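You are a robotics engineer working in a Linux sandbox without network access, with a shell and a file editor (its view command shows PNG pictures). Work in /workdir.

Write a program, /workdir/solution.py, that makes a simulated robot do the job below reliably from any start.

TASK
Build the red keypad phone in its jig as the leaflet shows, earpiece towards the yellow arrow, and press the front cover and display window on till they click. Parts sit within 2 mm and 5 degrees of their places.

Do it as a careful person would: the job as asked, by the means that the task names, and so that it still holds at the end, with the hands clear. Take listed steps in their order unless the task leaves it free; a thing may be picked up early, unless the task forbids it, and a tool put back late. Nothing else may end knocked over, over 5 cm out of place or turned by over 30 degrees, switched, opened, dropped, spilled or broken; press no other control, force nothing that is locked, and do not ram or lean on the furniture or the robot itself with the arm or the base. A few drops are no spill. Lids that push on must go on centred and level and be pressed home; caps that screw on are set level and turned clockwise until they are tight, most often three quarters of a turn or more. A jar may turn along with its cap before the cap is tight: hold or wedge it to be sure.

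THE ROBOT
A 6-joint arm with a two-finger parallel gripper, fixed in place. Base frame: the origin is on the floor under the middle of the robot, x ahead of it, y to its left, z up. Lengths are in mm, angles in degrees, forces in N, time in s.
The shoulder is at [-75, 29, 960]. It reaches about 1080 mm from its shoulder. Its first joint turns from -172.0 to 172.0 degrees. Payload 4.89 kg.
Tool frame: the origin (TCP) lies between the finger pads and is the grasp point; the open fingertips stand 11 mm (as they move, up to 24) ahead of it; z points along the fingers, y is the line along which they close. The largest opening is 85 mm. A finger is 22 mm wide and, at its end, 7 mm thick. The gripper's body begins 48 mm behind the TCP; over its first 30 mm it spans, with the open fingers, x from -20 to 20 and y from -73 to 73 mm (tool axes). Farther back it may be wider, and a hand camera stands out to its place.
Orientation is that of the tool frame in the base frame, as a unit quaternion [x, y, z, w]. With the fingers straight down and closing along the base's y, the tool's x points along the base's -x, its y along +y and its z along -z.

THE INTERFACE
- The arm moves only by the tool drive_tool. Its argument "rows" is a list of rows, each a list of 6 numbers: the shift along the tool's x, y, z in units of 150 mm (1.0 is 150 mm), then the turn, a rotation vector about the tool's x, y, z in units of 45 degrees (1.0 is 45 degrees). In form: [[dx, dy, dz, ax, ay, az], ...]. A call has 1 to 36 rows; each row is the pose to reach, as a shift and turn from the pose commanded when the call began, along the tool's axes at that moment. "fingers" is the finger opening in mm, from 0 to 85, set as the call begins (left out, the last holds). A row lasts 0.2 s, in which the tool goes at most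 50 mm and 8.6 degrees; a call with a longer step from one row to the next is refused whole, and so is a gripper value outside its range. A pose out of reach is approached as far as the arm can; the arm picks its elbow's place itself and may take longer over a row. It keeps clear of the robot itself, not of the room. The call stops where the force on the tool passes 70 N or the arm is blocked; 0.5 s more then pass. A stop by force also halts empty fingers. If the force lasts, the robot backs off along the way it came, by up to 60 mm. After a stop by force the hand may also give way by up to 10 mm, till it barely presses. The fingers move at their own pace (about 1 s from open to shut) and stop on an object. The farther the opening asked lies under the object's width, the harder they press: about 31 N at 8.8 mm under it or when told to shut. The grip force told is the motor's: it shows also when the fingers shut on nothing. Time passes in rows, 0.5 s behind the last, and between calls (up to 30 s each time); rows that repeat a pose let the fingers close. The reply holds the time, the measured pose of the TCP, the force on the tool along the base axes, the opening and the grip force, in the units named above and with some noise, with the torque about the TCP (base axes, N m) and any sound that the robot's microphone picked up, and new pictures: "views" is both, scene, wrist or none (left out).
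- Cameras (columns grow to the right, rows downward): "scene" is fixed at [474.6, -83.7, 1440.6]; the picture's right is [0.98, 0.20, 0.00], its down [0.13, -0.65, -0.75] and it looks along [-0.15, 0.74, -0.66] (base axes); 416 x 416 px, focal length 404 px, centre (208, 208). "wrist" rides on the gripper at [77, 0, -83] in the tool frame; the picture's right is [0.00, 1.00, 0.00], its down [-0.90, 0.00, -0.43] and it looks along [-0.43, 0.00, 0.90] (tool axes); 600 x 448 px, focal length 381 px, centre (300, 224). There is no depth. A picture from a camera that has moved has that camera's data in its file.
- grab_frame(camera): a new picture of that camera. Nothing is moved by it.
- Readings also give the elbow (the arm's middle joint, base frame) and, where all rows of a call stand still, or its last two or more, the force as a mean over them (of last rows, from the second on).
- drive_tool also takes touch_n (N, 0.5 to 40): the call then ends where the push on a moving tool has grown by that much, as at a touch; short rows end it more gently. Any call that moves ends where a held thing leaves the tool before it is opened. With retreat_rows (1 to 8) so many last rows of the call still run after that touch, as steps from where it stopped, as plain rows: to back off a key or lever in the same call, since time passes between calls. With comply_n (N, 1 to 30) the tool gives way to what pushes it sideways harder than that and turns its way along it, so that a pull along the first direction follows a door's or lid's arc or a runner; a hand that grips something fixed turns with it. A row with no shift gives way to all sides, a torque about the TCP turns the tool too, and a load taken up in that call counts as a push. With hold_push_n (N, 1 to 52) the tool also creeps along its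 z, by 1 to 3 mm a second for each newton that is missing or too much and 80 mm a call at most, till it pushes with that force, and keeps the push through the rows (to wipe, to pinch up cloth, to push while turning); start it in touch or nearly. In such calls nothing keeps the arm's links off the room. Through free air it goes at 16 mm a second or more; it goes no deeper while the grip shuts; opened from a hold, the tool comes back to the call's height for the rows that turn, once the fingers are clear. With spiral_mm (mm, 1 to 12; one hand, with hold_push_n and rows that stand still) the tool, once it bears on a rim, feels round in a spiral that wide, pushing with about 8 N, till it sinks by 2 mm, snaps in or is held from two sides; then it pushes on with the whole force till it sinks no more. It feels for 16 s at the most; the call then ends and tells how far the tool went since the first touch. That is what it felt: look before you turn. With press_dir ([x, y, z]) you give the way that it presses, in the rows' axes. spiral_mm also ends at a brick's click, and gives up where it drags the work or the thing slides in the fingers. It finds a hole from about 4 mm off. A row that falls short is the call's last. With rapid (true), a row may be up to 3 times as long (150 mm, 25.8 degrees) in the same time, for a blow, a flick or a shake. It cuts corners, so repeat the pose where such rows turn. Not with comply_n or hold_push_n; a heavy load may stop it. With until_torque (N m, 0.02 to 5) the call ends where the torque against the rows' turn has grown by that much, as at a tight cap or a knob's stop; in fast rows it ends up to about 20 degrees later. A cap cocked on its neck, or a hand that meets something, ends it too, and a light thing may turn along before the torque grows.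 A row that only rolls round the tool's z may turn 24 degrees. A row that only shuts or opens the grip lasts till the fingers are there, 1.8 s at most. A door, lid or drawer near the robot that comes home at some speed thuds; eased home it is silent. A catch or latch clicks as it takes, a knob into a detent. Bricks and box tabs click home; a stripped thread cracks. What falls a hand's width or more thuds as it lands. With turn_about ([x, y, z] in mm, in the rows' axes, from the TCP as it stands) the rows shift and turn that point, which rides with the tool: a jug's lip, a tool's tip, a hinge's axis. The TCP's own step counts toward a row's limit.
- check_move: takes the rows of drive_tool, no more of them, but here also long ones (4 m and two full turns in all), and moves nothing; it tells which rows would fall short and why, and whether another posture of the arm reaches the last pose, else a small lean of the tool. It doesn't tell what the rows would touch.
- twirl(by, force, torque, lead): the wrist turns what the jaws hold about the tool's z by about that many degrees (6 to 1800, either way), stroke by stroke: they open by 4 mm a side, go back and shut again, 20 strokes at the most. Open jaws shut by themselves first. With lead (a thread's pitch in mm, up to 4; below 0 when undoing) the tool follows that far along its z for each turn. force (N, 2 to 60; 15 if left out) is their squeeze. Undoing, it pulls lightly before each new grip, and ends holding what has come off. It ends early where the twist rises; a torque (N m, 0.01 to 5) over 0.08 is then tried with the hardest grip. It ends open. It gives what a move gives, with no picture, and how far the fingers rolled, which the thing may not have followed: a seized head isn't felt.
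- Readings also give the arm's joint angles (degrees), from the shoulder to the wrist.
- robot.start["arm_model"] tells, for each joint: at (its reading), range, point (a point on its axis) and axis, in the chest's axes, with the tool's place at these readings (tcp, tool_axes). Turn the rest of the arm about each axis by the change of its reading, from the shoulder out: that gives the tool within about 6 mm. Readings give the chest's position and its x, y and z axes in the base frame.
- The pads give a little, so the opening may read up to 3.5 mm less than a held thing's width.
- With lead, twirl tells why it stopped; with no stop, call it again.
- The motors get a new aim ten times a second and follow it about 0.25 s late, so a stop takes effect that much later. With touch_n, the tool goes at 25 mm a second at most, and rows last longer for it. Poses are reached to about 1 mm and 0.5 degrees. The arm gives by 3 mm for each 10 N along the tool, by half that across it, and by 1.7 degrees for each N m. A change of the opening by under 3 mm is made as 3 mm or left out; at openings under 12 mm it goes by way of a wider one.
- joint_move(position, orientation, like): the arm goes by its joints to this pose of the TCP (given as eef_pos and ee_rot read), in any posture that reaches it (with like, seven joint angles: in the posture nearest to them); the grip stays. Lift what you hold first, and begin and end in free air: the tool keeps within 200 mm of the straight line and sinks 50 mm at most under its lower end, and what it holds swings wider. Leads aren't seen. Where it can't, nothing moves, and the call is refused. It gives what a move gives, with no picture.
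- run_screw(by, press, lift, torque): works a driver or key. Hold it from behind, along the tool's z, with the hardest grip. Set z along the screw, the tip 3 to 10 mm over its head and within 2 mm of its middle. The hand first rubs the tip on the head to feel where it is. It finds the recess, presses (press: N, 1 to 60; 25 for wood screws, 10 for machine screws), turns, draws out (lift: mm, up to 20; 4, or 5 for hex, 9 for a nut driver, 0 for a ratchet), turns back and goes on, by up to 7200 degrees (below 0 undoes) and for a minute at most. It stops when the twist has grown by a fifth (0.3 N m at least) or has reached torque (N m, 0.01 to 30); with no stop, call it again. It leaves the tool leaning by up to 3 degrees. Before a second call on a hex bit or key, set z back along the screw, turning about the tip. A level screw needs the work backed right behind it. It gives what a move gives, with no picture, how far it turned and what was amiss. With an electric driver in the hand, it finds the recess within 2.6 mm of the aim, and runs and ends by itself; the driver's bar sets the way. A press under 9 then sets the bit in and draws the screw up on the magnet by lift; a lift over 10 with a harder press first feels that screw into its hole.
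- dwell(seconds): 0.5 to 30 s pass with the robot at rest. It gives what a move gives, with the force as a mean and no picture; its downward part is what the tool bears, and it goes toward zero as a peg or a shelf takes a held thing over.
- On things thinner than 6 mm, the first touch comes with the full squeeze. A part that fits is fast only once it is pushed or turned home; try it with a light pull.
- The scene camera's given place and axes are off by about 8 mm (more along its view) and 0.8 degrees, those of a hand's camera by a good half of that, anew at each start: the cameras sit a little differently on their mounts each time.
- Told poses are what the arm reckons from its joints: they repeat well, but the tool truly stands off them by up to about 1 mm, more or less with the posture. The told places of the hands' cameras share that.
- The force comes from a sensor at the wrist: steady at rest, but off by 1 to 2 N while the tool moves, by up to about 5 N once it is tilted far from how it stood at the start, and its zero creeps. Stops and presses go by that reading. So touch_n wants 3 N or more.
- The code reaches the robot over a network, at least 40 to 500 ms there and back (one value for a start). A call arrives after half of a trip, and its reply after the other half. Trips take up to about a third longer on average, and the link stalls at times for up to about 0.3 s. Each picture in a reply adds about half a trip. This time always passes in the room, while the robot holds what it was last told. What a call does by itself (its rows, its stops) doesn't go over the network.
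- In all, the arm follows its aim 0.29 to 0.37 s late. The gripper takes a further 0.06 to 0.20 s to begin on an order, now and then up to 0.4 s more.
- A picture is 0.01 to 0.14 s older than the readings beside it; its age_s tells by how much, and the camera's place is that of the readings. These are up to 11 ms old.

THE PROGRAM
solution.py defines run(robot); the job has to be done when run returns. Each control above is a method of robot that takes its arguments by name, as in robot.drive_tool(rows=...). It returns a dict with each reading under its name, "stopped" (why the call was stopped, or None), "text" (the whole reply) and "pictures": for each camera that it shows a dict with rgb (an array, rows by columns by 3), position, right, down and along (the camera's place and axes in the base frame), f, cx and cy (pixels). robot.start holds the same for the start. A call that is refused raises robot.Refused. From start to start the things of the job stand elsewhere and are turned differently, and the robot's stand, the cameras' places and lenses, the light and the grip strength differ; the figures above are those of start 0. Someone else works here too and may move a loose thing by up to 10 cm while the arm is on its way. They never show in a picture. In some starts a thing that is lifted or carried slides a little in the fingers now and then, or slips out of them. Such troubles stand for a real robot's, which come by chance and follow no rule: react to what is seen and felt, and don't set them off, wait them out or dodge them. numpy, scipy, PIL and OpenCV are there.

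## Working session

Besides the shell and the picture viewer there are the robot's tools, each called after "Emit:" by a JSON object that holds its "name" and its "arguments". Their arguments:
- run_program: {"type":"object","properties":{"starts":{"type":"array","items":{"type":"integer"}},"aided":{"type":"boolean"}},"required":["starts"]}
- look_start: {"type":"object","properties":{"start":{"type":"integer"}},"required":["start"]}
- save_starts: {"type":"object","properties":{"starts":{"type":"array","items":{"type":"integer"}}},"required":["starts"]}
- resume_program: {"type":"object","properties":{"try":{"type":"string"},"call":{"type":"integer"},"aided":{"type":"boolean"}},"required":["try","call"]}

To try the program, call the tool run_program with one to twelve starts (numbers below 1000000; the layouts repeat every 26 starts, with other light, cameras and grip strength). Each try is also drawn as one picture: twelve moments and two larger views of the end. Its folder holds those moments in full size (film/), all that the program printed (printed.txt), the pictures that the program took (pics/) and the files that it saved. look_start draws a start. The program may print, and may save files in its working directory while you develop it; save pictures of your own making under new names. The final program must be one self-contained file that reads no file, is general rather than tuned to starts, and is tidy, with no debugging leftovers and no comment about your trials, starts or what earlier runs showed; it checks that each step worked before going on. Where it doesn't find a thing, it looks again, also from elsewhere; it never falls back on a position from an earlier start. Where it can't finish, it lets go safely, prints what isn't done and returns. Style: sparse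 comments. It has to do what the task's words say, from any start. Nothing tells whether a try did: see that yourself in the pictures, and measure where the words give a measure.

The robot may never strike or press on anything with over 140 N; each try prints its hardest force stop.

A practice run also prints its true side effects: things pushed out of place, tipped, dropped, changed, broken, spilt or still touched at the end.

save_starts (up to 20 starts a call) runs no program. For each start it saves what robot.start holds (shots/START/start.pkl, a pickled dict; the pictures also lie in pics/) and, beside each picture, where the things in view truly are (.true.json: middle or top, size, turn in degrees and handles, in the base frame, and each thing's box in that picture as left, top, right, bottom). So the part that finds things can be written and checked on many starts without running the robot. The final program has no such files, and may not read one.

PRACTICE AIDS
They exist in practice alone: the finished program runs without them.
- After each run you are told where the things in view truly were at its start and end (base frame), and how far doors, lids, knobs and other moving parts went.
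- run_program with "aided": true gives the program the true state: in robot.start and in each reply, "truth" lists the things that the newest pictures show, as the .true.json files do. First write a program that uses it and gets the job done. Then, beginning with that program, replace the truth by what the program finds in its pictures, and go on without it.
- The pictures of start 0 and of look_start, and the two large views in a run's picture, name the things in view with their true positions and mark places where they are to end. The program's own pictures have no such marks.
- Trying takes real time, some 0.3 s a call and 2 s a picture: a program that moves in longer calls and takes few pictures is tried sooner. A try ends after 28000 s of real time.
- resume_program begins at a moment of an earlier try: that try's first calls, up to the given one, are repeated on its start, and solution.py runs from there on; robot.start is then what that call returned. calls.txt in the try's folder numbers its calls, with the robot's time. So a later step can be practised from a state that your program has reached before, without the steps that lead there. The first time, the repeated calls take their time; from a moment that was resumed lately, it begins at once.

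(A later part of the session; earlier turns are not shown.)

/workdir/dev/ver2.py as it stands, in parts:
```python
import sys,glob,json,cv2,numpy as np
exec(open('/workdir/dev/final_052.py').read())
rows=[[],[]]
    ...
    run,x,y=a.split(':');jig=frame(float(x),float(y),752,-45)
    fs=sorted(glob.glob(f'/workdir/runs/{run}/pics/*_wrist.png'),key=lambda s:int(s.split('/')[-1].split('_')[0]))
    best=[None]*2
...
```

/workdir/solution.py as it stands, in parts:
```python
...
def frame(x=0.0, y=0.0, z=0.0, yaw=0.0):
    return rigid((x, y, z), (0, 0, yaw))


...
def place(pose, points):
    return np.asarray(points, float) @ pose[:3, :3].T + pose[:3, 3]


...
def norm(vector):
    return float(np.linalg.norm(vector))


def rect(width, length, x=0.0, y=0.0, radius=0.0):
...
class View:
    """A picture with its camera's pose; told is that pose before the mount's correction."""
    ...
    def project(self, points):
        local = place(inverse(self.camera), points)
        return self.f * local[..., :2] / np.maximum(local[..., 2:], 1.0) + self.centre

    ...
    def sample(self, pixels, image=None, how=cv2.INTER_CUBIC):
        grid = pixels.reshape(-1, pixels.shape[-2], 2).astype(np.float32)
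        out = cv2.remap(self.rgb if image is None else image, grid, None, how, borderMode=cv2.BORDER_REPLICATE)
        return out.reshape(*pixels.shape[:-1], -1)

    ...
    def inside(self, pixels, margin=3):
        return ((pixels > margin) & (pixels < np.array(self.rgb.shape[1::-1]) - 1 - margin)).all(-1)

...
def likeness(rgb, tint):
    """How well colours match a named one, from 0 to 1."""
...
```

View /tmp/a.png

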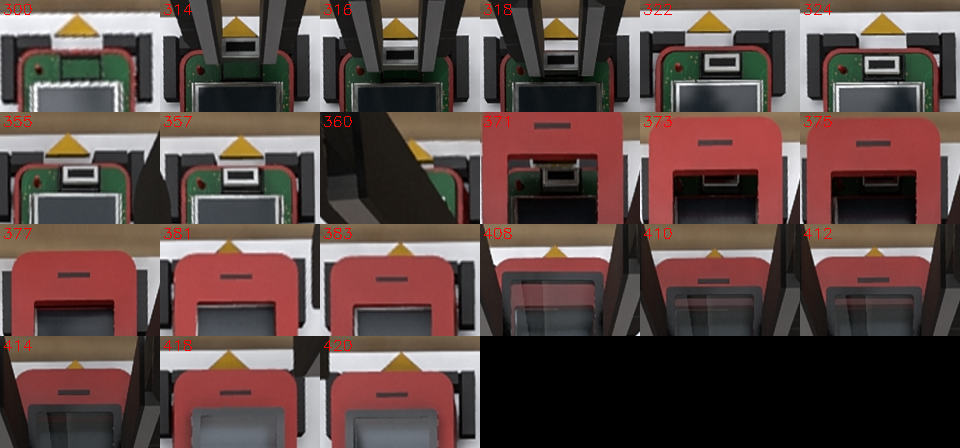

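```bash
cd /workdir && sed -n 60,412p solution.py; grep -n "#" solution.py
```

```text
def norm(vector):
    return float(np.linalg.norm(vector))


def rect(width, length, x=0.0, y=0.0, radius=0.0):
    points = []
    for k, (sx, sy) in enumerate(((1, 1), (-1, 1), (-1, -1), (1, -1))):
        for a in np.radians(90 * k + np.linspace(0, 90, 6 if radius else 1)):
            points.append((x + sx * (width / 2 - radius) + radius * np.cos(a),
                           y + sy * (length / 2 - radius) + radius * np.sin(a)))
    return np.array(points)


def disc(radius, x=0.0, y=0.0, sides=24):
    a = np.linspace(0, 2 * np.pi, sides, endpoint=False)
    return np.c_[x + radius * np.cos(a), y + radius * np.sin(a)]


# ------------------------------------------------------------------ models

COLOURS = dict(red=(170, 50, 48), green=(48, 120, 66), orange=(205, 105, 36), blue=(48, 88, 165),
               yellow=(215, 165, 45), white=(215, 213, 212), silver=(165, 162, 158), dark=(48, 48, 50),
               glass=(50, 53, 58), gold=(200, 163, 72))
BRIGHTNESS = dict(white=(150, 255), silver=(115, 255), dark=(0, 75), glass=(0, 135), gold=(40, 255))


class Model:
    """A thing as edges, convex blocks and coloured patches; origin mid-bottom, y to the earpiece."""

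    def __init__(self, name, size, period=360, roll=None):
        self.name, self.size, self.period, self.roll = name, np.array(size, float), period, roll
        self.ends, self.steps, self.upper, self.rims, self.blocks, self.patches = [], [], [], [], [], []

    def piece(self, start, end, step=(0, 0, 0), upper=True, rim=False):
        """step is the change of colour from the right of the edge to its left, where it is known."""
        cuts = np.linspace(start, end, int(np.ceil(norm(np.subtract(end, start)) / (2.5 + self.size.max() / 40))) + 1)
        for ends in zip(cuts, cuts[1:]):
            self.ends.append(ends)
            self.steps.append(np.array(step) / max(norm(step), 1e-9))
            self.upper.append(upper)
            self.rims.append(rim)

    def edge(self, outline, z, step=(0, 0, 0), upper=True, closed=True, rim=False):
        corners = np.c_[outline, np.full(len(outline), z)]
        for start, end in list(zip(corners, np.roll(corners, -1, 0)))[:None if closed else -1]:
            self.piece(start, end, step, upper, rim)

    def wall(self, outline, low, high, step):
        """A side coloured like its top: it shows its foot where it faces the camera, else its rim."""
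        self.edge(outline, low, step, upper=False)
        self.edge(outline, high, step, rim=True)

    def block(self, outline, low, high):
        side = np.roll(outline, -1, 0) - outline
        out = np.c_[side[:, 1], -side[:, 0]] / np.linalg.norm(side, axis=1, keepdims=True)
        normals = np.r_[np.c_[out, np.zeros(len(out))], [[0, 0, 1], [0, 0, -1]]]
        self.blocks.append((normals, np.r_[(out * outline).sum(1), high, -low]))

    def patch(self, outline, z, colour, on=None):
        self.patches.append((outline, z, colour))
        if on:
            self.edge(outline, z, np.subtract(COLOURS[colour], COLOURS[on]))

    def body(self, outline, low, high, colour, bevel=0.0):
        self.block(outline, low + bevel, high - bevel)
        self.patch(outline, high, colour)
        self.edge(outline, high - bevel)
        self.edge(outline, low + bevel, upper=False)

    def fence(self, width, length, x, y, low, high, thick):
        for s in (-1, 1):
            self.block(rect(thick, length, x + s * (width - thick) / 2, y), low, high)
            self.block(rect(width, thick, x, y + s * (length - thick) / 2), low, high)

    def finish(self):
        self.ends, self.steps, self.upper, self.rims = map(np.array, (self.ends, self.steps, self.upper, self.rims))
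        scale = 4
        half = np.ceil(self.size[:2] / 2 + 2)
        index = np.full((2 * scale * half[::-1]).astype(int), 255, np.uint8)
        for k, (outline, _, colour) in enumerate(self.patches):
            cv2.fillPoly(index, [np.round((outline + half) * scale).astype(np.int32)], k if colour else 255)
        spots, self.tints = [], []
        for tint in COLOURS:
            mask = np.isin(index, [k for k, p in enumerate(self.patches) if p[2] == tint])
            rows, cols = np.nonzero(cv2.erode(mask.astype(np.uint8), np.ones((3, 3))))
            count = min(len(rows), int(np.clip(len(rows) ** 0.5 / 5, 4, 30)))
            for i in np.random.default_rng(0).choice(len(rows), count, replace=False):
                spots.append((cols[i] / scale - half[0], rows[i] / scale - half[1],
                              self.patches[index[rows[i], cols[i]]][1]))
                self.tints.append(tint)
        self.spots = np.array(spots)
        return self


ARROW = np.array([(-11, 72.5), (11, 72.5), (0, 82.5)])


def jig_model():
    m = Model('jig', (99, 169, 4))
    m.block(rect(99, 169), -12, -0.55)
    m.patch(rect(99, 169, radius=6), 0, 'white')
    m.edge(rect(99.3, 169.3, radius=6), -0.55)
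    darker = np.subtract(COLOURS['dark'], COLOURS['white'])
    for sx in (-1, 1):
        m.block(rect(22, 24, sx * 60.5), -12, -9)
        m.block(disc(5, sx * 61.5, 0, 8), -9, -6)
        for sy in (-1, 1):
            for w, l, x, y in ((8, 30, 31.5, 56.5), (15.3, 8, 19.85, 67.5)):
                m.block(rect(w - 0.4, l - 0.4, sx * x, sy * y), 0, 2.5)
                m.patch(rect(w, l, sx * x, sy * y), 2, 'dark')
            m.block(rect(5.6, 29.8, sx * 32.6, sy * 56.5), 0, 4.7)
            m.block(rect(17.6, 5.6, sx * 21, sy * 68.6), 0, 4.7)
            for z, line in ((0, ((35.4, 71.3), (12.2, 71.3), (12.2, 63.6), (27.6, 63.6), (27.6, 41.6),
                                 (35.4, 41.6), (35.4, 71.3))),
                            (4.7, ((29.8, 41.6), (35.4, 41.6), (35.4, 71.4), (12.2, 71.4), (12.2, 65.8)))):
                m.edge((np.array(line) * (sx, sy))[::sx * sy], z, darker, closed=False, rim=z > 0)
    m.patch(ARROW, 1.5, 'yellow')
    return m.finish()


def shell_model():
    m = Model('back shell', (54, 126, 8))
    m.patch(rect(54, 126, radius=9), 4, 'red')
    m.edge(rect(53.9, 125.9, radius=9), 7.7)
    m.edge(rect(53.7, 125.8, radius=9), 0.25, upper=False)
    m.edge(rect(49.7, 121.7, radius=6.85), 7.9, (-1, -0.3, -0.3))
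    m.block(rect(53.6, 125.7, radius=9), 0, 2)
    m.fence(53.6, 125.7, 0, 0, 0, 7.7, 1.95)
    for w, l, x, y in ((36, 52, 0, -14), (26, 11, 5, -51), (9, 16, 14, 29)):
        m.fence(w + 3.7, l + 3.7, x, y, 2, 4.7, 1.5)
        m.edge(rect(w + 3.7, l + 3.7, x, y), 4.7)
    m.edge(disc(11.85, -9, 29), 4.7)
    m.block(disc(11.85, -9, 29, 12), 2, 4.4)
    for r, x, y in ((2, 18, 50), (2, 22.2, -34), (3, -17, 52), (3, -17, -52)):
        m.block(disc(r, x, y, 8), 2, 8)
        m.edge(disc(r, x, y, 10), 8, (1, 0.3, 0.3))
    for y in (-52, 52):
        m.block(disc(1.4, -17, y, 6), 8, 13)
    return m.finish()


def battery_model():
    m = Model('battery', (36, 52, 5.4))
    m.body(rect(36, 51.7, 0, -0.15), 0, 5.4, 'white', 0.1)
    m.patch(rect(34.8, 4.7, 0, 23.3), 5.4, 'dark')
    m.edge(np.array([(-17, 20.6), (3, 20.6)]), 5.4, (-1, -1, -1), closed=False)
    for x in (5, 9, 13):
        m.patch(rect(2.4, 4, x, 23.4), 5.4, None)
        m.patch(rect(1.5, 2.8, x, 23.4), 5.4, 'gold')
    return m.finish()


def aerial_model():
    m = Model('aerial block', (26, 11, 5.4), 180)
    m.body(rect(25.8, 11), 0, 5.5, 'orange', 0.3)
    for x in range(-10, 11, 4):
        m.patch(rect(1.7, 8, x), 5.55, None)
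        m.edge(rect(1.7, 8, x), 5.55)
    return m.finish()


def speaker_model():
    m = Model('loudspeaker', (20, 20, 5.4), 0)
    m.block(disc(10), 0, 5.4)
    m.edge(disc(10), 0, upper=False)
    m.patch(disc(9.3), 5.5, 'silver', 'dark')
    m.patch(disc(7.6), 5.5, 'dark', 'silver')
    return m.finish()


def motor_model():
    m = Model('shaker motor', (9, 16, 5.4), 180)
    m.body(rect(8.9, 15.8), 0, 5.5, 'blue', 0.3)
    m.patch(rect(4.8, 10), 5.55, 'silver', 'blue')
    return m.finish()


def board_model():
    m = Model('circuit board', (48, 119, 4))
    m.body(rect(48, 119, radius=6), 0, 1.5, 'green')
    m.patch(rect(45.7, 47.7, 0, -23.5), 2.5, 'white')
    for w, l, x, y, tint in ((42, 44, 0, -23.5, 'white'), (38, 40, 0, 23.5, 'silver'), (15.6, 8, 2.1, 52.4, 'dark')):
        m.fence(w + 3.7, l + 3.7, x, y, 1.5, 4, 1.5)
        m.wall(rect(w + 3.7, l + 3.7, x, y), 1.5, 4, np.subtract(COLOURS[tint], COLOURS['green']))
    m.patch(rect(19.3, 11.7, 2.1, 52.4), 4, None)
    for row in range(5):
        for x in (-13, 0, 13):
            m.edge(disc(3.05, x, -39.4 + 8.05 * row, 8), 1.6, (-1, -1, -1))
    return m.finish()


def display_model():
    m = Model('display', (38, 40, 4))
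    m.body(rect(37.8, 39.9), 0, 4, 'silver', 0.05)
    m.patch(rect(34.9, 33.2, 0, 2.05), 4.15, 'glass', 'silver')
    m.patch(rect(23.9, 3.9, 0, -17.55), 4.15, 'orange', 'silver')
    return m.finish()


def earpiece_model():
    m = Model('earpiece', (16, 8, 4), 180)
    m.body(rect(15.5, 7.8), 0, 4, 'silver', 0.15)
    m.patch(rect(11.9, 3.95), 4.25, 'dark', 'silver')
    return m.finish()


def keys_model():
    m = Model('key mat', (42, 44, 7.6))
    m.block(rect(41.4, 43.6), 0, 1.8)
    m.edge(rect(41.7, 43.8), 1.8)
    m.edge(rect(41.4, 43.8), 0, upper=False)
    m.block(rect(38.4, 40.4), 1.8, 7.2)
    m.edge(np.array([(-19.2, 13), (-19.2, -20.3), (19.2, -20.3), (19.2, 13)]), 1.8, (-1, -1, -1), False, False)
    for row in range(5):
        for x, top in ((-13.2, 'green'), (0, None), (13.2, 'red')):
            key = rect(12, 7.15, x, -16.7 + 8.35 * row)
            m.patch(key, 7.2, top if row == 4 else 'dark')
            if row == 4:
                m.edge(key[:2], 7.2, closed=False)
            else:
                m.patch(rect(5, 7, *key.mean(0)), 7.2, None)
            for side in np.flatnonzero((row < 4, x >= 0, row > 0, x <= 0)):
                m.edge(np.roll(key, -side, 0)[:2], 7.2, (1, 1, 1), closed=False)
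    return m.finish()


def cover_model():
    m = Model('front cover', (54, 126, 8.7))
    m.patch(rect(54, 126, radius=9), 8.7, 'red')
    m.edge(rect(54.1, 126.1, radius=9), 8.5)
    m.edge(rect(53.6, 125.8, radius=9), 0.2, upper=False)
    m.fence(53.6, 125.8, 0, 0, 0.2, 8.5, 2)
    for w, l, x, y in ((54, 21.2, 0, 52.4), (54, 7.5, 0, 1.4), (54, 18.4, 0, -53.8),
                       (6.9, 126, 23.55, 0), (6.9, 126, -23.55, 0)):
        m.block(rect(w, l, x, y), 7.1, 8.5)
    for opening in (rect(34.4, 36.6, 0, 23.5), rect(40.2, 42.2, 0, -23.5)):
        m.patch(opening, 8.7, None)
        m.edge(opening, 8.55)
        m.edge(opening, 7.1, upper=False)
    m.patch(rect(14, 2, 0, 52.4), 8.7, None)
    m.edge(rect(14, 2, 0, 52.4), 8.7, (-1, 0, 0))
    m.patch(rect(32, 8, 0, -53), 8.7, None)
    return m.finish()


def window_model():
    m = Model('display window', (40, 42, 3), 180)
    m.fence(40, 42, 0, 0, 1.6, 3, 3.5)
    m.patch(rect(40, 42, radius=1.5), 3, 'dark')
    m.patch(rect(33, 35), 3, None)
    m.edge(rect(40, 42, radius=1.5), 3)
    m.edge(rect(40, 42, radius=1.5), 1.6, upper=False)
    m.edge(rect(33, 34.9), 3.1)
    return m.finish()


def plain_model(part, colour, length, width, height, roll):
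    """A small part without its markings, rolled about x."""
    outline = rect(length - 0.2, width - 0.2) if part.period else disc(length / 2)
    m = Model(part.name, (length, width, height), 360 if roll % 90 else 180 if roll else part.period, roll)
    m.body(outline, 0, height, colour)
    for corner in outline if part.period else ():
        m.piece((*corner, 0), (*corner, height))
    m.finish()
    pose = rigid(turn=(roll, 0, 0)) @ frame(z=-height / 2)
    m.size = 2 * place(pose, m.ends).max((0, 1))
    pose[2, 3] += m.size[2] / 2
    m.ends, m.spots = place(pose, m.ends), place(pose, m.spots * (0.8, 0.6, 0.5))
    m.upper = m.ends[:, :, 2].mean(1) > 0.6 * m.size[2]
    normals, limits = m.blocks[0]
    normals, limits = normals @ pose[:3, :3].T, limits - normals @ inverse(pose)[:3, 3]
    m.blocks, up = [(normals, limits)], normals[:, 2] > 0.01
    m.spots[:, 2] += ((limits[up] - m.spots @ normals[up].T) / normals[up, 2]).min(1)
    return m


def overturned_models(part, colour):
    """The shapes that a small part shows on its back, on its side, on an edge and on its end."""
    length, width, height = part.size[:2].max(), part.size[:2].min(), part.size[2]
    shapes = [plain_model(part, colour, length, width, height, roll) for roll in (0, 90, 45)]
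    return shapes + [plain_model(part, colour, width, height, length, 0)] if part.period else shapes


def stand_model(part):
    m = Model('stand', part.size)
    m.block(rect(*0.6 * part.size[:2]), -7, 0)
    return m


def finger_reach(opening):
    """How far the fingertips stand ahead of the TCP; they swing on 57 mm links."""
    return np.sqrt(57.15 ** 2 - (opening / 2 - 5) ** 2) - 32.75


def finger_model(opening):
    m = Model('fingers', (22, 85, 60))
    tip = finger_reach(opening)
    for s in (-1, 1):
        m.block(rect(22.6, 7.6, 0, s * (opening / 2 + 3.5)), tip - 38, tip)
        m.block(rect(18, 13, 0, s * (opening / 2 + 9)), tip - 40, tip - 9)
        m.block(rect(30, 26, 0, s * (opening / 2 + 13)), tip - 70, tip - 33)
        m.block(rect(40, 60, 0, s * (opening / 2 + 42)), tip - 90, tip - 45)
    return m


def finger_points(span, play):
    """Points on the underside of fingers that stand so much wider than a part, in the tool's axes."""
    outer = (span + play) / 2 + 7
    outline = [(x, 0) for x in np.linspace(-11, 11, 13)] + list(product((-11, 11), (2, 4, 7, 10, 14)))
    points = [(x, y, up) for x, up in outline for y in np.linspace(span / 2 + 1.2, outer, 6)]
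    points += [(x, outer + y, 9) for x in (-9, -3, 3, 9) for y in (3, 8)]
    return np.array([(x, side * y, finger_reach(span) - up) for x, y, up in points for side in (-1, 1)])


class Relief:
    """The heights of things round a place, on a level grid with two cells to the millimetre."""

    def __init__(self, things, centre, reach, floor):
        self.corner = centre[:2] - reach
        steps = np.arange(0, 2 * reach, 0.5)
        self.grid = np.dstack(np.meshgrid(*(self.corner[:, None] + steps), floor))
        self.heights = self.grid[..., 2].astype(np.float32)
        for model, pose in things:
            points = place(inverse(pose), self.grid)
            for normals, limits in model.blocks:
                under = (points @ normals[:-2].T < limits[:-2]).all(-1)
                self.heights[under] = np.maximum(self.heights[under], pose[2, 3] + limits[-2])

    def lift(self, mask, height):
        """Raises the cells of a mask, without its specks and fringes, to a height."""
        mask = cv2.morphologyEx(mask.astype(np.uint8), cv2.MORPH_OPEN, np.ones((7, 7))) > 0
        self.heights[mask] = np.maximum(self.heights[mask], height)

    def cells(self, points):
        cells = np.round(2 * (points[..., :2] - self.corner)).astype(int).clip(0, len(self.heights) - 1)
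        return cells[..., 1], cells[..., 0]

    def under(self, points, margin, values=None):
        """The greatest height, or other value, within a margin of each point."""
        near = cv2.getStructuringElement(cv2.MORPH_ELLIPSE, (2 * round(2 * margin) + 1,) * 2)
        return cv2.dilate(self.heights if values is None else values, near)[self.cells(points)]

    def overlap(self, points, marks):
        """For each point, whether it lies on one of the marks, as a share of all the marks."""
        values = np.zeros_like(self.heights)
        values[self.cells(marks)] = 1 / len(marks)
        return self.under(points, 1.5, values)


# ------------------------------------------------------------------ vision

10:# ---------------------------------------------------------------- geometry
80:# ------------------------------------------------------------------ models
411:# ------------------------------------------------------------------ vision
681:# ------------------------------------------------------------------ motion
849:# --------------------------------------------------------------------- job
859:# onto, seat: the thing that takes the part, and where on it.  turn, aside, tip: the tool's yaw on the
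860:# part, its offset, and the fingertips' height over the part's bottom.  span: the width gripped.
861:# hover, release: the part's height over its seat when it is lined up, and the lowest that it is taken to.
862:# touch: the opening and the height at which the fingertips may bear on it.
883:# play: how much wider the open fingers stand.  depth: how far they reach down the part's sides.
938:    # ---- looking
1059:    # ---- finding a part
1221:    # ---- taking
1440:    # ---- putting in
```

```bash
cd /workdir && cat dev/sheet.py; tail -75 runs/062_start113/calls.txt | tr '\n' ';'; ls runs/062_start113/pics | grep png | tail -24 | tr '\n' ' '
```

```text
import cv2,glob,numpy as np,sys,os
# dev/sheet.py RUN FROM TO STEP   contact sheet of wrist pictures by call number
r,a,b,s=sys.argv[1],*map(int,sys.argv[2:5])
f=[x for x in sorted(glob.glob('/workdir/runs/%s/pics/*_wrist.png'%r),key=lambda s:int(os.path.basename(s).split('_')[0])) if a<=int(os.path.basename(x).split('_')[0])<=b][::s][:20]
ims=[]
for x in f:
    im=cv2.resize(cv2.imread(x),(360,269),interpolation=cv2.INTER_AREA);cv2.putText(im,os.path.basename(x).split('_')[0],(4,16),0,.6,(0,255,255),2);ims.append(im)
while len(ims)%5: ims.append(ims[-1]*0)
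cv2.imwrite('/tmp/a.png',np.vstack([np.hstack(ims[i:i+5]) for i in range(0,len(ims),5)]))
325 657.0 s drive_tool;326 658.7 s drive_tool;327 658.8 s grab_frame;328 660.5 s drive_tool;329 663.0 s drive_tool;330 663.1 s grab_frame;331 664.7 s drive_tool;332 664.8 s grab_frame;333 668.3 s drive_tool;334 668.4 s grab_frame;335 670.5 s drive_tool;336 672.2 s drive_tool;337 673.7 s drive_tool;338 673.8 s grab_frame;339 675.6 s drive_tool;340 675.7 s grab_frame;341 679.3 s drive_tool;342 682.9 s drive_tool;343 684.8 s drive_tool;344 686.7 s drive_tool;345 688.7 s drive_tool;346 690.6 s drive_tool;347 692.6 s drive_tool;348 694.6 s drive_tool;349 696.5 s drive_tool;350 698.0 s drive_tool;351 699.0 s drive_tool;352 700.1 s drive_tool;353 715.3 s drive_tool;354 715.4 s grab_frame;355 717.2 s drive_tool;356 717.3 s grab_frame;357 721.9 s drive_tool;358 722.0 s grab_frame;359 723.0 s drive_tool;360 725.5 s drive_tool;361 727.7 s drive_tool;362 729.0 s drive_tool;363 730.4 s drive_tool;364 732.1 s drive_tool;365 733.9 s drive_tool;366 734.0 s grab_frame;367 735.7 s drive_tool;368 735.8 s grab_frame;369 740.4 s drive_tool;370 740.5 s grab_frame;371 741.5 s drive_tool;372 744.0 s drive_tool;373 745.8 s drive_tool;374 745.9 s grab_frame;375 747.5 s drive_tool;376 751.0 s drive_tool;377 751.1 s grab_frame;378 752.8 s drive_tool;379 752.9 s grab_frame;380 755.0 s drive_tool;381 755.1 s grab_frame;382 756.7 s drive_tool;383 758.4 s drive_tool;384 760.0 s drive_tool;385 760.0 s grab_frame;386 761.8 s drive_tool;387 761.9 s grab_frame;388 764.8 s drive_tool;389 768.0 s drive_tool;390 770.0 s drive_tool;391 771.9 s drive_tool;392 773.8 s drive_tool;393 775.7 s drive_tool;394 777.6 s drive_tool;395 779.6 s drive_tool;396 782.1 s drive_tool;397 783.8 s drive_tool;398 785.5 s drive_tool;399 787.3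 s drive_tool;350_wrist.png 354_wrist.png 356_wrist.png 358_wrist.png 360_wrist.png 363_wrist.png 367_wrist.png 370_wrist.png 372_wrist.png 374_wrist.png 378_wrist.png 380_wrist.png 395_wrist.png 397_wrist.png 399_wrist.png 408_wrist.png 410_wrist.png 412_wrist.png 416_wrist.png 419_wrist.png 421_wrist.png 423_wrist.png 427_wrist.png 429_wrist.png 
```

```bash
cd /workdir && python dev/sheet.py 062_start113 395 450 1; for s in 112 113 114 115 116 117 118 119 120 121 122 123; do echo -n "$s: "; cat runs/062_start$s/printed.txt | tr '\n' '|'; echo; done; cmp solution.py runs/062_start123/solution.py && echo same
```

```text
112: shaker motor: it slipped out of the fingers|earpiece: it slipped out of the fingers|The phone is built.|
113: display window: the fingers missed it|The phone is built.|
114: display: it slipped out of the fingers|key mat: it slipped out of the fingers|key mat: something is in the way of the fingers|The phone is built.|
115: The phone is built.|
116: The phone is built.|
117: The phone is built.|
118: battery: it slipped out of the fingers|shaker motor: it slipped out of the fingers|The phone is built.|
119: display: it slipped out of the fingers|The phone is built.|
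120: The phone is built.|
121: The phone is built.|
122: The phone is built.|
123: The phone is built.|
same
```

View /tmp/a.png

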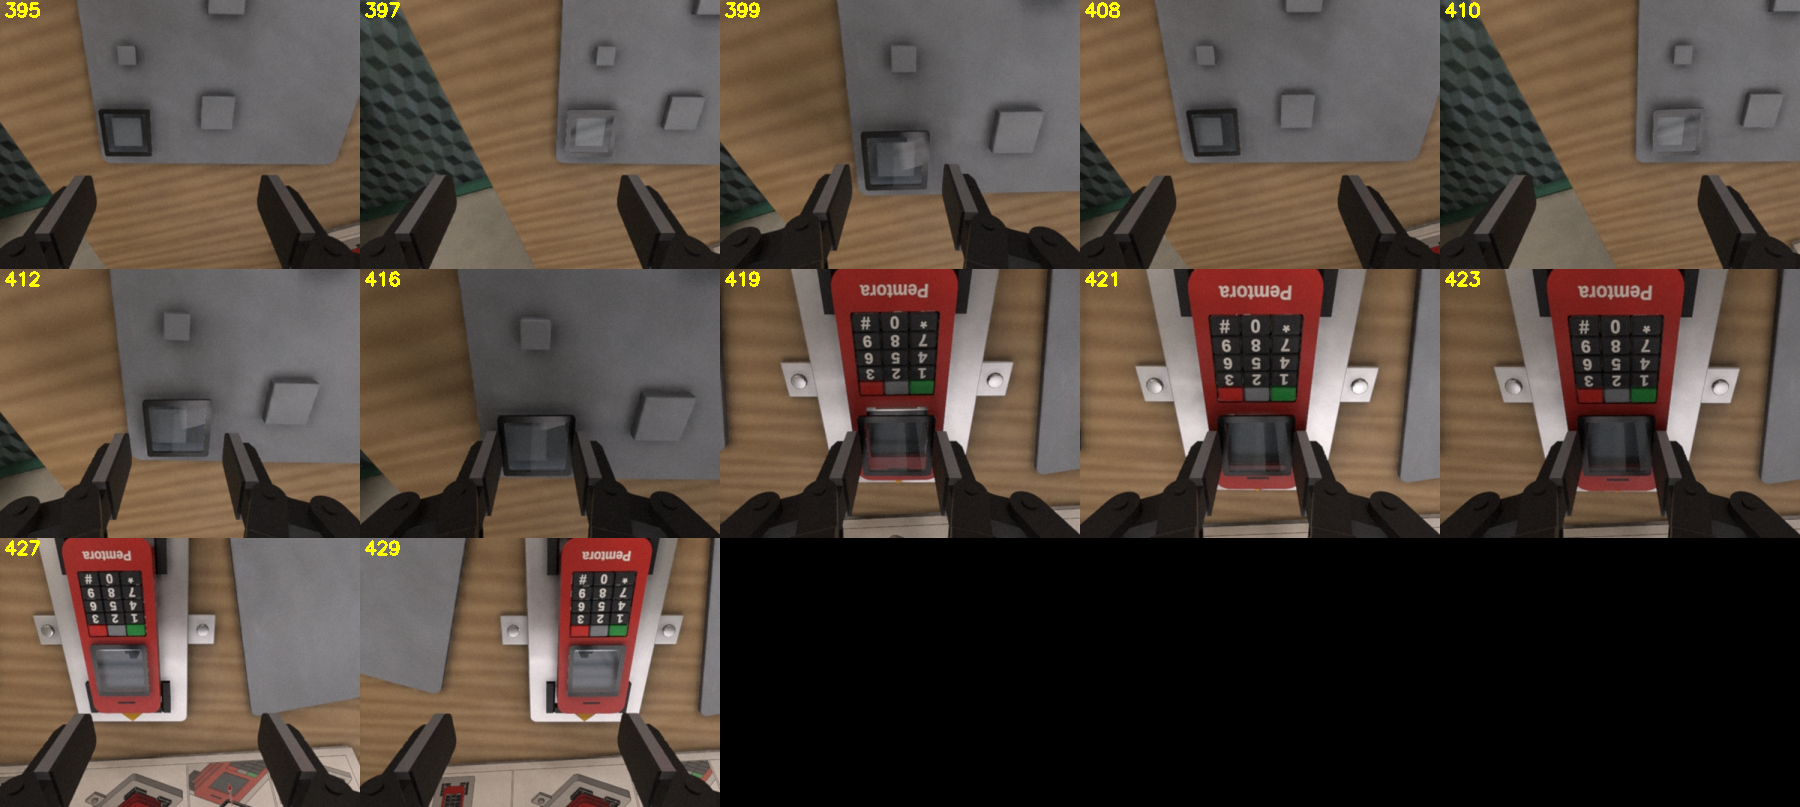

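Emit:
{"name": "run_program", "arguments": {"starts": [124,125,126,127,128,129,130,131,132,133,134,135]}}

```text
start 124: the program ran to its end; ended at 1145 s after 550 calls; force stops 0; side effects: none; picture: runs/063_start124/film.png
truly, at the start (base frame, mm): red back shell middle [240.0, 780.0, 751.0], turned -46.0 degrees; small white battery middle [161.0, 919.0, 755.0], turned -46.0 degrees; round loudspeaker middle [428.0, 438.0, 755.0], turned -79.0 degrees; orange aerial block middle [107.0, 867.0, 755.0], turned -46.0 degrees; blue shaker motor middle [379.0, 429.0, 755.0], turned -79.0 degrees; long green circuit board middle [183.0, 839.0, 754.0], turned -46.0 degrees; small display middle [376.0, 497.0, 754.0], turned -79.0 degrees; rubber key mat middle [458.0, 513.0, 756.0], turned -79.0 degrees; red front cover middle [400.0, 582.0, 749.0], turned -79.0 degrees; display window middle [488.0, 445.0, 754.0], turned -79.0 degrees; right phone parts board middle [419.0, 513.0, 746.0], turned -79.0 degrees; left phone parts board middle [188.0, 834.0, 746.0], turned -46.0 degrees
truly, at the end (base frame, mm): red back shell middle [361.0, 701.0, 758.0], turned -45.0 degrees; long green circuit board middle [360.0, 701.0, 762.0], turned -45.0 degrees; small display middle [377.0, 717.0, 764.0], turned -45.0 degrees; rubber key mat middle [343.0, 684.0, 766.0], turned -45.0 degrees; red front cover middle [361.0, 701.0, 764.0], turned -45.0 degrees; display window middle [377.0, 717.0, 769.0], turned -46.0 degrees; keypad phone leaflet middle [525.0, 888.0, 873.0], turned -35.0 degrees; right phone parts board middle [419.0, 513.0, 746.0], turned -79.0 degrees; left phone parts board middle [188.0, 834.0, 746.0], turned -46.0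 degrees
battery: it slipped out of the fingers
shaker motor: it slipped out of the fingers
The phone is built.

start 125: the program ran to its end; ended at 883 s after 467 calls; force stops 0; side effects: none; picture: runs/063_start125/film.png
truly, at the start (base frame, mm): red back shell middle [249.0, 805.0, 751.0], turned 163.0 degrees; small white battery middle [185.0, 992.0, 755.0], turned -39.0 degrees; round loudspeaker middle [505.0, 534.0, 755.0], turned -70.0 degrees; orange aerial block middle [138.0, 933.0, 755.0], turned -39.0 degrees; blue shaker motor middle [458.0, 516.0, 755.0], turned -70.0 degrees; long green circuit board middle [217.0, 915.0, 754.0], turned -39.0 degrees; small display middle [444.0, 583.0, 754.0], turned -70.0 degrees; rubber key mat middle [521.0, 612.0, 756.0], turned -70.0 degrees; red front cover middle [454.0, 671.0, 749.0], turned -70.0 degrees; display window middle [563.0, 550.0, 754.0], turned -70.0 degrees; right phone parts board middle [483.0, 606.0, 746.0], turned -70.0 degrees
truly, at the end (base frame, mm): long green circuit board middle [396.0, 806.0, 762.0], turned -45.0 degrees; small display middle [412.0, 823.0, 764.0], turned -45.0 degrees; rubber key mat middle [379.0, 789.0, 766.0], turned -45.0 degrees; red front cover middle [396.0, 806.0, 764.0], turned -45.0 degrees; display window middle [412.0, 823.0, 769.0], turned -44.0 degrees; keypad phone leaflet middle [573.0, 1001.0, 873.0], turned -55.0 degrees; left phone parts board middle [223.0, 910.0, 746.0], turned -39.0 degrees; right phone parts board middle [483.0, 606.0, 746.0], turned -70.0 degrees; blue pump cap middle [141.0, 1058.0, 753.0], turned -45.0 degrees; green swab tube middle [80.0, 1030.0, 777.0], turned -45.0 degrees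; white spray pump middle [102.0, 1097.0, 758.0], turned -45.0 degrees
The phone is built.

start 126: the program ran to its end; ended at 840 s after 416 calls; force stops 0; side effects: none; picture: runs/063_start126/film.png
truly, at the start (base frame, mm): red back shell middle [212.0, 618.0, 746.0], turned 129.0 degrees; small white battery middle [111.0, 937.0, 755.0], turned -38.0 degrees; round loudspeaker middle [513.0, 493.0, 755.0], turned -44.0 degrees; orange aerial block middle [65.0, 878.0, 755.0], turned -38.0 degrees; blue shaker motor middle [479.0, 458.0, 755.0], turned -44.0 degrees; long green circuit board middle [144.0, 861.0, 754.0], turned -38.0 degrees; small display middle [437.0, 512.0, 754.0], turned -44.0 degrees; rubber key mat middle [495.0, 572.0, 756.0], turned -44.0 degrees; red front cover middle [404.0, 629.0, 749.0], turned 130.0 degrees; display window middle [559.0, 533.0, 754.0], turned -44.0 degrees; right phone parts board middle [463.0, 549.0, 746.0], turned -44.0 degrees; left phone parts board middle [150.0, 857.0, 746.0], turned -38.0 degrees
truly, at the end (base frame, mm): red back shell middle [326.0, 736.0, 758.0], turned -45.0 degrees; small display middle [343.0, 752.0, 764.0], turned -45.0 degrees; rubber key mat middle [309.0, 719.0, 766.0], turned -45.0 degrees; red front cover middle [326.0, 736.0, 764.0], turned -45.0 degrees; display window middle [342.0, 752.0, 769.0], turned -46.0 degrees; keypad phone leaflet middle [433.0, 942.0, 873.0], turned -40.0 degrees; left phone parts board middle [150.0, 857.0, 746.0], turned -38.0 degrees; right phone parts board middle [463.0, 549.0, 746.0], turned -44.0 degrees; blue pump cap middle [71.0, 987.0, 753.0], turned -45.0 degrees; green swab tube middle [9.0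, 960.0, 777.0], turned -45.0 degrees; white spray pump middle [31.0, 1027.0, 758.0], turned -45.0 degrees
The phone is built.

start 127: the program ran to its end; ended at 824 s after 384 calls; force stops 0; side effects: none; picture: runs/063_start127/film.png
truly, at the start (base frame, mm): red back shell middle [209.0, 695.0, 751.0], turned 140.0 degrees; small white battery middle [83.0, 820.0, 755.0], turned -27.0 degrees; round loudspeaker middle [504.0, 443.0, 755.0], turned -49.0 degrees; orange aerial block middle [49.0, 753.0, 755.0], turned -27.0 degrees; blue shaker motor middle [466.0, 410.0, 755.0], turned -49.0 degrees; long green circuit board middle [130.0, 751.0, 754.0], turned -27.0 degrees; small display middle [430.0, 468.0, 754.0], turned -49.0 degrees; silver earpiece middle [33.0, 722.0, 754.0], turned -27.0 degrees; rubber key mat middle [493.0, 522.0, 756.0], turned -49.0 degrees; red front cover middle [408.0, 554.0, 749.0], turned -49.0 degrees; display window middle [553.0, 478.0, 754.0], turned -49.0 degrees; left phone parts board middle [136.0, 748.0, 746.0], turned -27.0 degrees; green swab tube middle [45.0, 924.0, 777.0], turned -45.0 degrees; short dust brush middle [1.0, 960.0, 782.0], turned -45.0 degrees; blue pump cap middle [106.0, 952.0, 753.0], turned -45.0 degrees; white spray pump middle [66.0, 991.0, 758.0], turned -45.0 degrees
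truly, at the end (base frame, mm): red back shell middle [361.0, 700.0, 758.0], turned -45.0 degrees; long green circuit board middle [361.0, 700.0, 762.0], turned -45.0 degrees; small display middle [378.0, 716.0, 764.0], turned -45.0 degrees; rubber key mat middle [344.0, 683.0, 766.0], turned -45.0 degrees; red front cover middle [361.0, 700.0, 764.0], turned -45.0 degrees; display window middle [377.0, 717.0, 769.0], turned -45.0 degrees; keypad phone leaflet middle [478.0, 899.0, 873.0], turned -43.0 degrees; right phone parts board middle [459.0, 503.0, 746.0], turned -49.0 degrees; left phone parts board middle [136.0, 748.0, 746.0], turned -27.0 degrees; blue pump cap middle [106.0, 952.0, 753.0], turned -45.0 degrees; green swab tube middle [45.0, 924.0, 777.0], turned -45.0 degrees; white spray pump middle [66.0, 991.0, 758.0], turned -45.0 degrees
The phone is built.

start 128: the program ran to its end; ended at 835 s after 407 calls; force stops 0; side effects: none; picture: runs/063_start128/film.png
truly, at the start (base frame, mm): red back shell middle [242.0, 561.0, 746.0], turned -53.0 degrees; small white battery middle [258.0, 928.0, 755.0], turned -43.0 degrees; round loudspeaker middle [567.0, 428.0, 755.0], turned -55.0 degrees; orange aerial block middle [207.0, 873.0, 755.0], turned -43.0 degrees; blue shaker motor middle [526.0, 399.0, 755.0], turned -55.0 degrees; long green circuit board middle [284.0, 849.0, 754.0], turned -43.0 degrees; small display middle [495.0, 460.0, 754.0], turned -55.0 degrees; silver earpiece middle [183.0, 847.0, 754.0], turned -43.0 degrees; rubber key mat middle [563.0, 508.0, 756.0], turned -55.0 degrees; red front cover middle [482.0, 548.0, 749.0], turned -55.0 degrees; display window middle [619.0, 458.0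, 754.0], turned -55.0 degrees; right phone parts board middle [528.0, 492.0, 746.0], turned -55.0 degrees
truly, at the end (base frame, mm): red back shell middle [431.0, 701.0, 758.0], turned -45.0 degrees; long green circuit board middle [431.0, 700.0, 762.0], turned -45.0 degrees; small display middle [448.0, 717.0, 764.0], turned -45.0 degrees; rubber key mat middle [414.0, 684.0, 766.0], turned -45.0 degrees; red front cover middle [431.0, 701.0, 764.0], turned -45.0 degrees; display window middle [448.0, 717.0, 769.0], turned -45.0 degrees; keypad phone leaflet middle [638.0, 824.0, 873.0], turned -45.0 degrees; left phone parts board middle [289.0, 844.0, 746.0], turned -43.0 degrees; right phone parts board middle [528.0, 492.0, 746.0], turned -55.0 degrees; blue pump cap middle [177.0, 952.0, 753.0], turned -45.0 degrees; green swab tube middle [115.0, 924.0, 777.0], turned -45.0 degrees
The phone is built.

start 129: the program ran to its end; ended at 756 s after 385 calls; force stops 0; side effects: none; picture: runs/063_start129/film.png
truly, at the start (base frame, mm): red back shell middle [375.0, 572.0, 746.0], turned 128.0 degrees; small white battery middle [300.0, 861.0, 755.0], turned -61.0 degrees; round loudspeaker middle [631.0, 423.0, 755.0], turned -69.0 degrees; orange aerial block middle [234.0, 825.0, 755.0], turned -61.0 degrees; long green circuit board middle [300.0, 777.0, 754.0], turned -61.0 degrees; small display middle [569.0, 472.0, 754.0], turned -69.0 degrees; silver earpiece middle [204.0, 808.0, 754.0], turned -61.0 degrees; rubber key mat middle [646.0, 502.0, 756.0], turned -69.0 degrees; red front cover middle [551.0, 600.0, 748.0], turned 114.0 degrees; display window middle [688.0, 440.0, 754.0], turned -69.0 degrees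; left phone parts board middle [303.0, 771.0, 746.0], turned -61.0 degrees; green swab tube middle [186.0, 924.0, 777.0], turned -45.0 degrees
truly, at the end (base frame, mm): red back shell middle [502.0, 700.0, 758.0], turned -45.0 degrees; long green circuit board middle [501.0, 700.0, 762.0], turned -45.0 degrees; small display middle [518.0, 716.0, 764.0], turned -45.0 degrees; rubber key mat middle [485.0, 683.0, 766.0], turned -45.0 degrees; red front cover middle [502.0, 700.0, 764.0], turned -45.0 degrees; display window middle [519.0, 717.0, 769.0], turned -45.0 degrees; keypad phone leaflet middle [722.0, 798.0, 873.0], turned -45.0 degrees; left phone parts board middle [303.0, 771.0, 746.0], turned -61.0 degrees; right phone parts board middle [608.0, 495.0, 746.0], turned -69.0 degrees; blue pump cap middle [247.0, 952.0, 753.0], turned -45.0 degrees; green swab tube middle [186.0, 924.0, 777.0], turned -45.0 degrees; white spray pump middle [208.0, 991.0, 758.0], turned -45.0 degrees
The phone is built.

start 130: the program ran to its end; ended at 689 s after 372 calls; force stops 0; side effects: none; picture: runs/063_start130/film.png
truly, at the start (base frame, mm): red back shell middle [310.0, 631.0, 751.0], turned 174.0 degrees; small white battery middle [214.0, 782.0, 755.0], turned -42.0 degrees; round loudspeaker middle [634.0, 425.0, 755.0], turned -47.0 degrees; orange aerial block middle [164.0, 727.0, 755.0], turned -42.0 degrees; blue shaker motor middle [598.0, 390.0, 755.0], turned -47.0 degrees; long green circuit board middle [241.0, 703.0, 754.0], turned -42.0 degrees; small display middle [558.0, 447.0, 754.0], turned -47.0 degrees; rubber key mat middle [619.0, 504.0, 756.0], turned -47.0 degrees; red front cover middle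 [534.0, 532.0, 749.0], turned -47.0 degrees; display window middle [681.0, 462.0, 754.0], turned -47.0 degrees
truly, at the end (base frame, mm): red back shell middle [467.0, 665.0, 758.0], turned -45.0 degrees; long green circuit board middle [467.0, 665.0, 762.0], turned -44.0 degrees; small display middle [484.0, 682.0, 764.0], turned -44.0 degrees; rubber key mat middle [451.0, 649.0, 766.0], turned -45.0 degrees; red front cover middle [467.0, 665.0, 764.0], turned -45.0 degrees; display window middle [483.0, 682.0, 769.0], turned -45.0 degrees; keypad phone leaflet middle [621.0, 816.0, 873.0], turned -49.0 degrees; right phone parts board middle [586.0, 483.0, 746.0], turned -47.0 degrees; left phone parts board middle [246.0, 699.0, 746.0], turned -42.0 degrees; green swab tube middle [150.0, 889.0, 777.0], turned -45.0 degrees; white spray pump middle [172.0, 956.0, 758.0], turned -45.0 degrees
The phone is built.

start 131: the program ran to its end; ended at 999 s after 468 calls; force stops 0; side effects: none; picture: runs/063_start131/film.png
truly, at the start (base frame, mm): red back shell middle [433.0, 786.0, 751.0], turned -48.0 degrees; small white battery middle [368.0, 944.0, 755.0], turned -59.0 degrees; round loudspeaker middle [673.0, 503.0, 755.0], turned -59.0 degrees; orange aerial block middle [303.0, 905.0, 755.0], turned -59.0 degrees; long green circuit board middle [371.0, 860.0, 754.0], turned -59.0 degrees; small display middle [604.0, 541.0, 754.0], turned -59.0 degrees; silver earpiece middle [273.0, 887.0, 754.0], turned -59.0 degrees; rubber key mat middle [675.0, 583.0, 756.0], turned -59.0 degrees; red front cover middle [598.0, 629.0, 749.0], turned -59.0 degrees; display window middle [727.0, 529.0, 754.0], turned -59.0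 degrees
truly, at the end (base frame, mm): red back shell middle [537.0, 736.0, 758.0], turned -45.0 degrees; long green circuit board middle [536.0, 736.0, 762.0], turned -45.0 degrees; small display middle [553.0, 753.0, 764.0], turned -45.0 degrees; rubber key mat middle [519.0, 719.0, 766.0], turned -45.0 degrees; red front cover middle [537.0, 736.0, 764.0], turned -45.0 degrees; display window middle [553.0, 752.0, 769.0], turned -45.0 degrees; keypad phone leaflet middle [763.0, 810.0, 873.0], turned -46.0 degrees; right phone parts board middle [639.0, 570.0, 746.0], turned -59.0 degrees; left phone parts board middle [374.0, 854.0, 746.0], turned -59.0 degrees; blue pump cap middle [282.0, 987.0, 753.0], turned -45.0 degrees; green swab tube middle [221.0, 960.0, 777.0], turned -45.0 degrees
The phone is built.

start 132: the program ran to its end; ended at 989 s after 433 calls; force stops 0; side effects: none; picture: runs/063_start132/film.png
truly, at the start (base frame, mm): red back shell middle [250.0, 756.0, 750.0], turned 163.0 degrees; small white battery middle [176.0, 994.0, 755.0], turned -31.0 degrees; round loudspeaker middle [578.0, 567.0, 755.0], turned -28.0 degrees; orange aerial block middle [137.0, 930.0, 755.0], turned -31.0 degrees; blue shaker motor middle [555.0, 522.0, 755.0], turned -28.0 degrees; long green circuit board middle [218.0, 922.0, 754.0], turned -31.0 degrees; small display middle [500.0, 563.0, 754.0], turned -28.0 degrees; silver earpiece middle [119.0, 900.0, 754.0], turned -31.0 degrees; rubber key mat middle [538.0, 636.0, 756.0], turned -28.0 degrees; red front cover middle [448.0, 635.0, 749.0], turned -28.0 degrees; display window middle [611.0, 617.0, 754.0], turned -28.0 degrees; right phone parts board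 middle [514.0, 606.0, 746.0], turned -28.0 degrees
truly, at the end (base frame, mm): long green circuit board middle [396.0, 807.0, 762.0], turned -45.0 degrees; small display middle [412.0, 824.0, 764.0], turned -45.0 degrees; rubber key mat middle [379.0, 791.0, 766.0], turned -45.0 degrees; red front cover middle [396.0, 807.0, 764.0], turned -45.0 degrees; display window middle [413.0, 823.0, 769.0], turned -45.0 degrees; keypad phone leaflet middle [568.0, 1011.0, 873.0], turned -55.0 degrees; left phone parts board middle [224.0, 918.0, 746.0], turned -31.0 degrees; right phone parts board middle [514.0, 606.0, 746.0], turned -28.0 degrees; blue pump cap middle [141.0, 1058.0, 753.0], turned -45.0 degrees; green swab tube middle [80.0, 1030.0, 777.0], turned -45.0 degrees; white spray pump middle [102.0, 1097.0, 758.0], turned -45.0 degrees
The phone is built.

start 133: the program ran to its end; ended at 739 s after 394 calls; force stops 0; side effects: none; picture: runs/063_start133/film.png
truly, at the start (base frame, mm): red back shell middle [134.0, 691.0, 746.0], turned -11.0 degrees; small white battery middle [260.0, 944.0, 755.0], turned -48.0 degrees; round loudspeaker middle [673.0, 504.0, 755.0], turned -42.0 degrees; orange aerial block middle [204.0, 893.0, 755.0], turned -48.0 degrees; blue shaker motor middle [640.0, 466.0, 755.0], turned -42.0 degrees; long green circuit board middle [279.0, 863.0, 754.0], turned -48.0 degrees; small display middle [596.0, 519.0, 754.0], turned -42.0 degrees; silver earpiece middle [178.0, 870.0, 754.0], turned -48.0 degrees; rubber key mat middle [651.0, 581.0, 756.0], turned -42.0 degrees; red front cover middle [564.0, 602.0, 749.0], turned -42.0 degrees; display window middle [717.0, 545.0, 754.0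], turned -42.0 degrees; right phone parts board middle [620.0, 557.0, 746.0], turned -42.0 degrees
truly, at the end (base frame, mm): red back shell middle [431.0, 701.0, 758.0], turned -45.0 degrees; small display middle [448.0, 717.0, 764.0], turned -45.0 degrees; rubber key mat middle [415.0, 684.0, 766.0], turned -45.0 degrees; red front cover middle [431.0, 701.0, 764.0], turned -45.0 degrees; display window middle [448.0, 717.0, 769.0], turned -45.0 degrees; keypad phone leaflet middle [662.0, 838.0, 873.0], turned -40.0 degrees; left phone parts board middle [284.0, 858.0, 746.0], turned -48.0 degrees; right phone parts board middle [621.0, 557.0, 746.0], turned -42.0 degrees; blue pump cap middle [177.0, 952.0, 753.0], turned -45.0 degrees; green swab tube middle [115.0, 924.0, 777.0], turned -45.0 degrees; white spray pump middle [137.0, 991.0, 758.0], turned -45.0 degrees
The phone is built.

start 134: the program ran to its end; ended at 736 s after 373 calls; force stops 0; side effects: none; picture: runs/063_start134/film.png
truly, at the start (base frame, mm): red back shell middle [142.0, 708.0, 746.0], turned -70.0 degrees; small white battery middle [336.0, 856.0, 755.0], turned -44.0 degrees; round loudspeaker middle [644.0, 376.0, 755.0], turned -25.0 degrees; orange aerial block middle [284.0, 802.0, 755.0], turned -44.0 degrees; blue shaker motor middle [623.0, 330.0, 755.0], turned -25.0 degrees; long green circuit board middle [360.0, 777.0, 754.0], turned -44.0 degrees; small display middle [565.0, 368.0, 754.0], turned -25.0 degrees; silver earpiece middle [259.0, 777.0, 754.0], turned -44.0 degrees; rubber key mat middle [600.0, 443.0, 756.0], turned -25.0 degrees; red front cover middle [510.0, 437.0, 749.0], turned -25.0 degrees; display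 window middle [673.0, 428.0, 754.0], turned -25.0 degrees; right phone parts board middle [578.0, 411.0, 746.0], turned -25.0 degrees
truly, at the end (base frame, mm): red back shell middle [502.0, 629.0, 758.0], turned -45.0 degrees; small display middle [519.0, 646.0, 764.0], turned -45.0 degrees; rubber key mat middle [486.0, 613.0, 766.0], turned -45.0 degrees; red front cover middle [502.0, 629.0, 764.0], turned -45.0 degrees; display window middle [519.0, 646.0, 769.0], turned -45.0 degrees; keypad phone leaflet middle [638.0, 807.0, 873.0], turned -49.0 degrees; left phone parts board middle [365.0, 772.0, 746.0], turned -44.0 degrees; right phone parts board middle [578.0, 412.0, 746.0], turned -25.0 degrees; blue pump cap middle [247.0, 881.0, 753.0], turned -45.0 degrees; green swab tube middle [186.0, 853.0, 777.0], turned -45.0 degrees; white spray pump middle [208.0, 921.0, 758.0], turned -45.0 degrees
The phone is built.

start 135: the program ran to its end; ended at 765 s after 392 calls; force stops 0; side effects: none; picture: runs/063_start135/film.png
truly, at the start (base frame, mm): red back shell middle [362.0, 576.0, 746.0], turned 82.0 degrees; small white battery middle [342.0, 890.0, 755.0], turned -45.0 degrees; round loudspeaker middle [728.0, 437.0, 755.0], turned -31.0 degrees; orange aerial block middle [289.0, 837.0, 755.0], turned -45.0 degrees; blue shaker motor middle [702.0, 394.0, 755.0], turned -31.0 degrees; long green circuit board middle [366.0, 810.0, 754.0], turned -45.0 degrees; small display middle [649.0, 438.0, 754.0], turned -31.0 degrees; rubber key mat middle [692.0, 509.0, 756.0], turned -31.0 degrees; red front cover middle [603.0, 513.0, 749.0], turned -31.0 degrees; display window middle [764.0, 485.0, 754.0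], turned -31.0 degrees
truly, at the end (base frame, mm): red back shell middle [538.0, 665.0, 758.0], turned -45.0 degrees; long green circuit board middle [538.0, 664.0, 762.0], turned -45.0 degrees; small display middle [555.0, 681.0, 764.0], turned -45.0 degrees; rubber key mat middle [521.0, 648.0, 766.0], turned -46.0 degrees; red front cover middle [538.0, 665.0, 764.0], turned -45.0 degrees; display window middle [554.0, 681.0, 769.0], turned -46.0 degrees; keypad phone leaflet middle [709.0, 870.0, 873.0], turned -49.0 degrees; left phone parts board middle [371.0, 805.0, 746.0], turned -45.0 degrees; right phone parts board middle [667.0, 480.0, 746.0], turned -31.0 degrees
The phone is built.
```

```bash
cd /workdir && cat > dev/ver3.py <<'E'
import sys,glob,json,cv2,numpy as np
exec(open('/workdir/dev/final_052.py').read())
rows=[[],[]]
for a in sys.argv[1:]:
    run,x,y=a.split(':');jig=frame(float(x),float(y),752,-45)
    fs=sorted(glob.glob(f'/workdir/runs/{run}/pics/*_wrist.png'),key=lambda s:int(s.split('/')[-1].split('_')[0]))
    g=np.dstack(np.meshgrid(np.arange(-40,40,.5),np.arange(90,-80,-.5),8.0))
    best=[(-1,None)]*2
    for f in fs:
        j=json.load(open(f[:-4]+'.json'));j['rgb']=cv2.imread(f)[...,::-1];v=View(j)
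        d=norm(v.camera[:3,3]-jig[:3,3])
        if not(140<d<420) or not v.inside(v.project(place(jig,np.c_[rect(48,118),[8]*4]))).all(): continue
        im=v.sample(v.project(place(jig,g)))
        def n(t,x0,x1,y0,y1): return (likeness(im[2*(90-y1):2*(90-y0),2*(x0+40):2*(x1+40)],t)>.5).mean()
        if n('blue',-5,35,10,48)>.015 and n('white',-15,15,-35,5)>.15 and n('green',-20,20,-60,60)<.02 and n('red',-20,20,44,58)>.3 and n('orange',-15,25,-65,-40)>.05:
            s=400-d+100*n('red',-27,27,-63,63)
            if s>best[0][0]: best[0]=(s,im)
        if n('dark',-15,15,-40,-15)>.2 and n('red',-15,15,46,56)<.2 and n('red',-15,15,-56,-46)<.3 and n('yellow',-15,15,66,89)>.02:
            s=n('green',-24,24,-60,60)+n('silver',-20,20,0,58)+n('white',-20,20,0,58)
            if s>best[1][0]: best[1]=(s,im)
    for r,(_,b) in zip(rows,best):
        b=np.zeros((340,160,3)) if b is None else b
        b=np.ascontiguousarray(b.clip(0,255).astype(np.uint8)[...,::-1]);cv2.putText(b,run.split('start')[1],(2,14),0,.5,(0,0,255),1);r.append(b)
cv2.imwrite('/tmp/a.png',np.vstack([np.hstack(r) for r in rows]))
E
python dev/ver3.py 063_start124:361:701 063_start125:396:806 063_start126:326:736 063_start127:361:700 063_start128:431:701 063_start129:502:700 063_start130:467:665 063_start131:537:736 063_start132:396:807 063_start133:431:701 063_start134:502:629 063_start135:538:665; cmp solution.py runs/063_start135/solution.py && echo same
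```

```text
same
```

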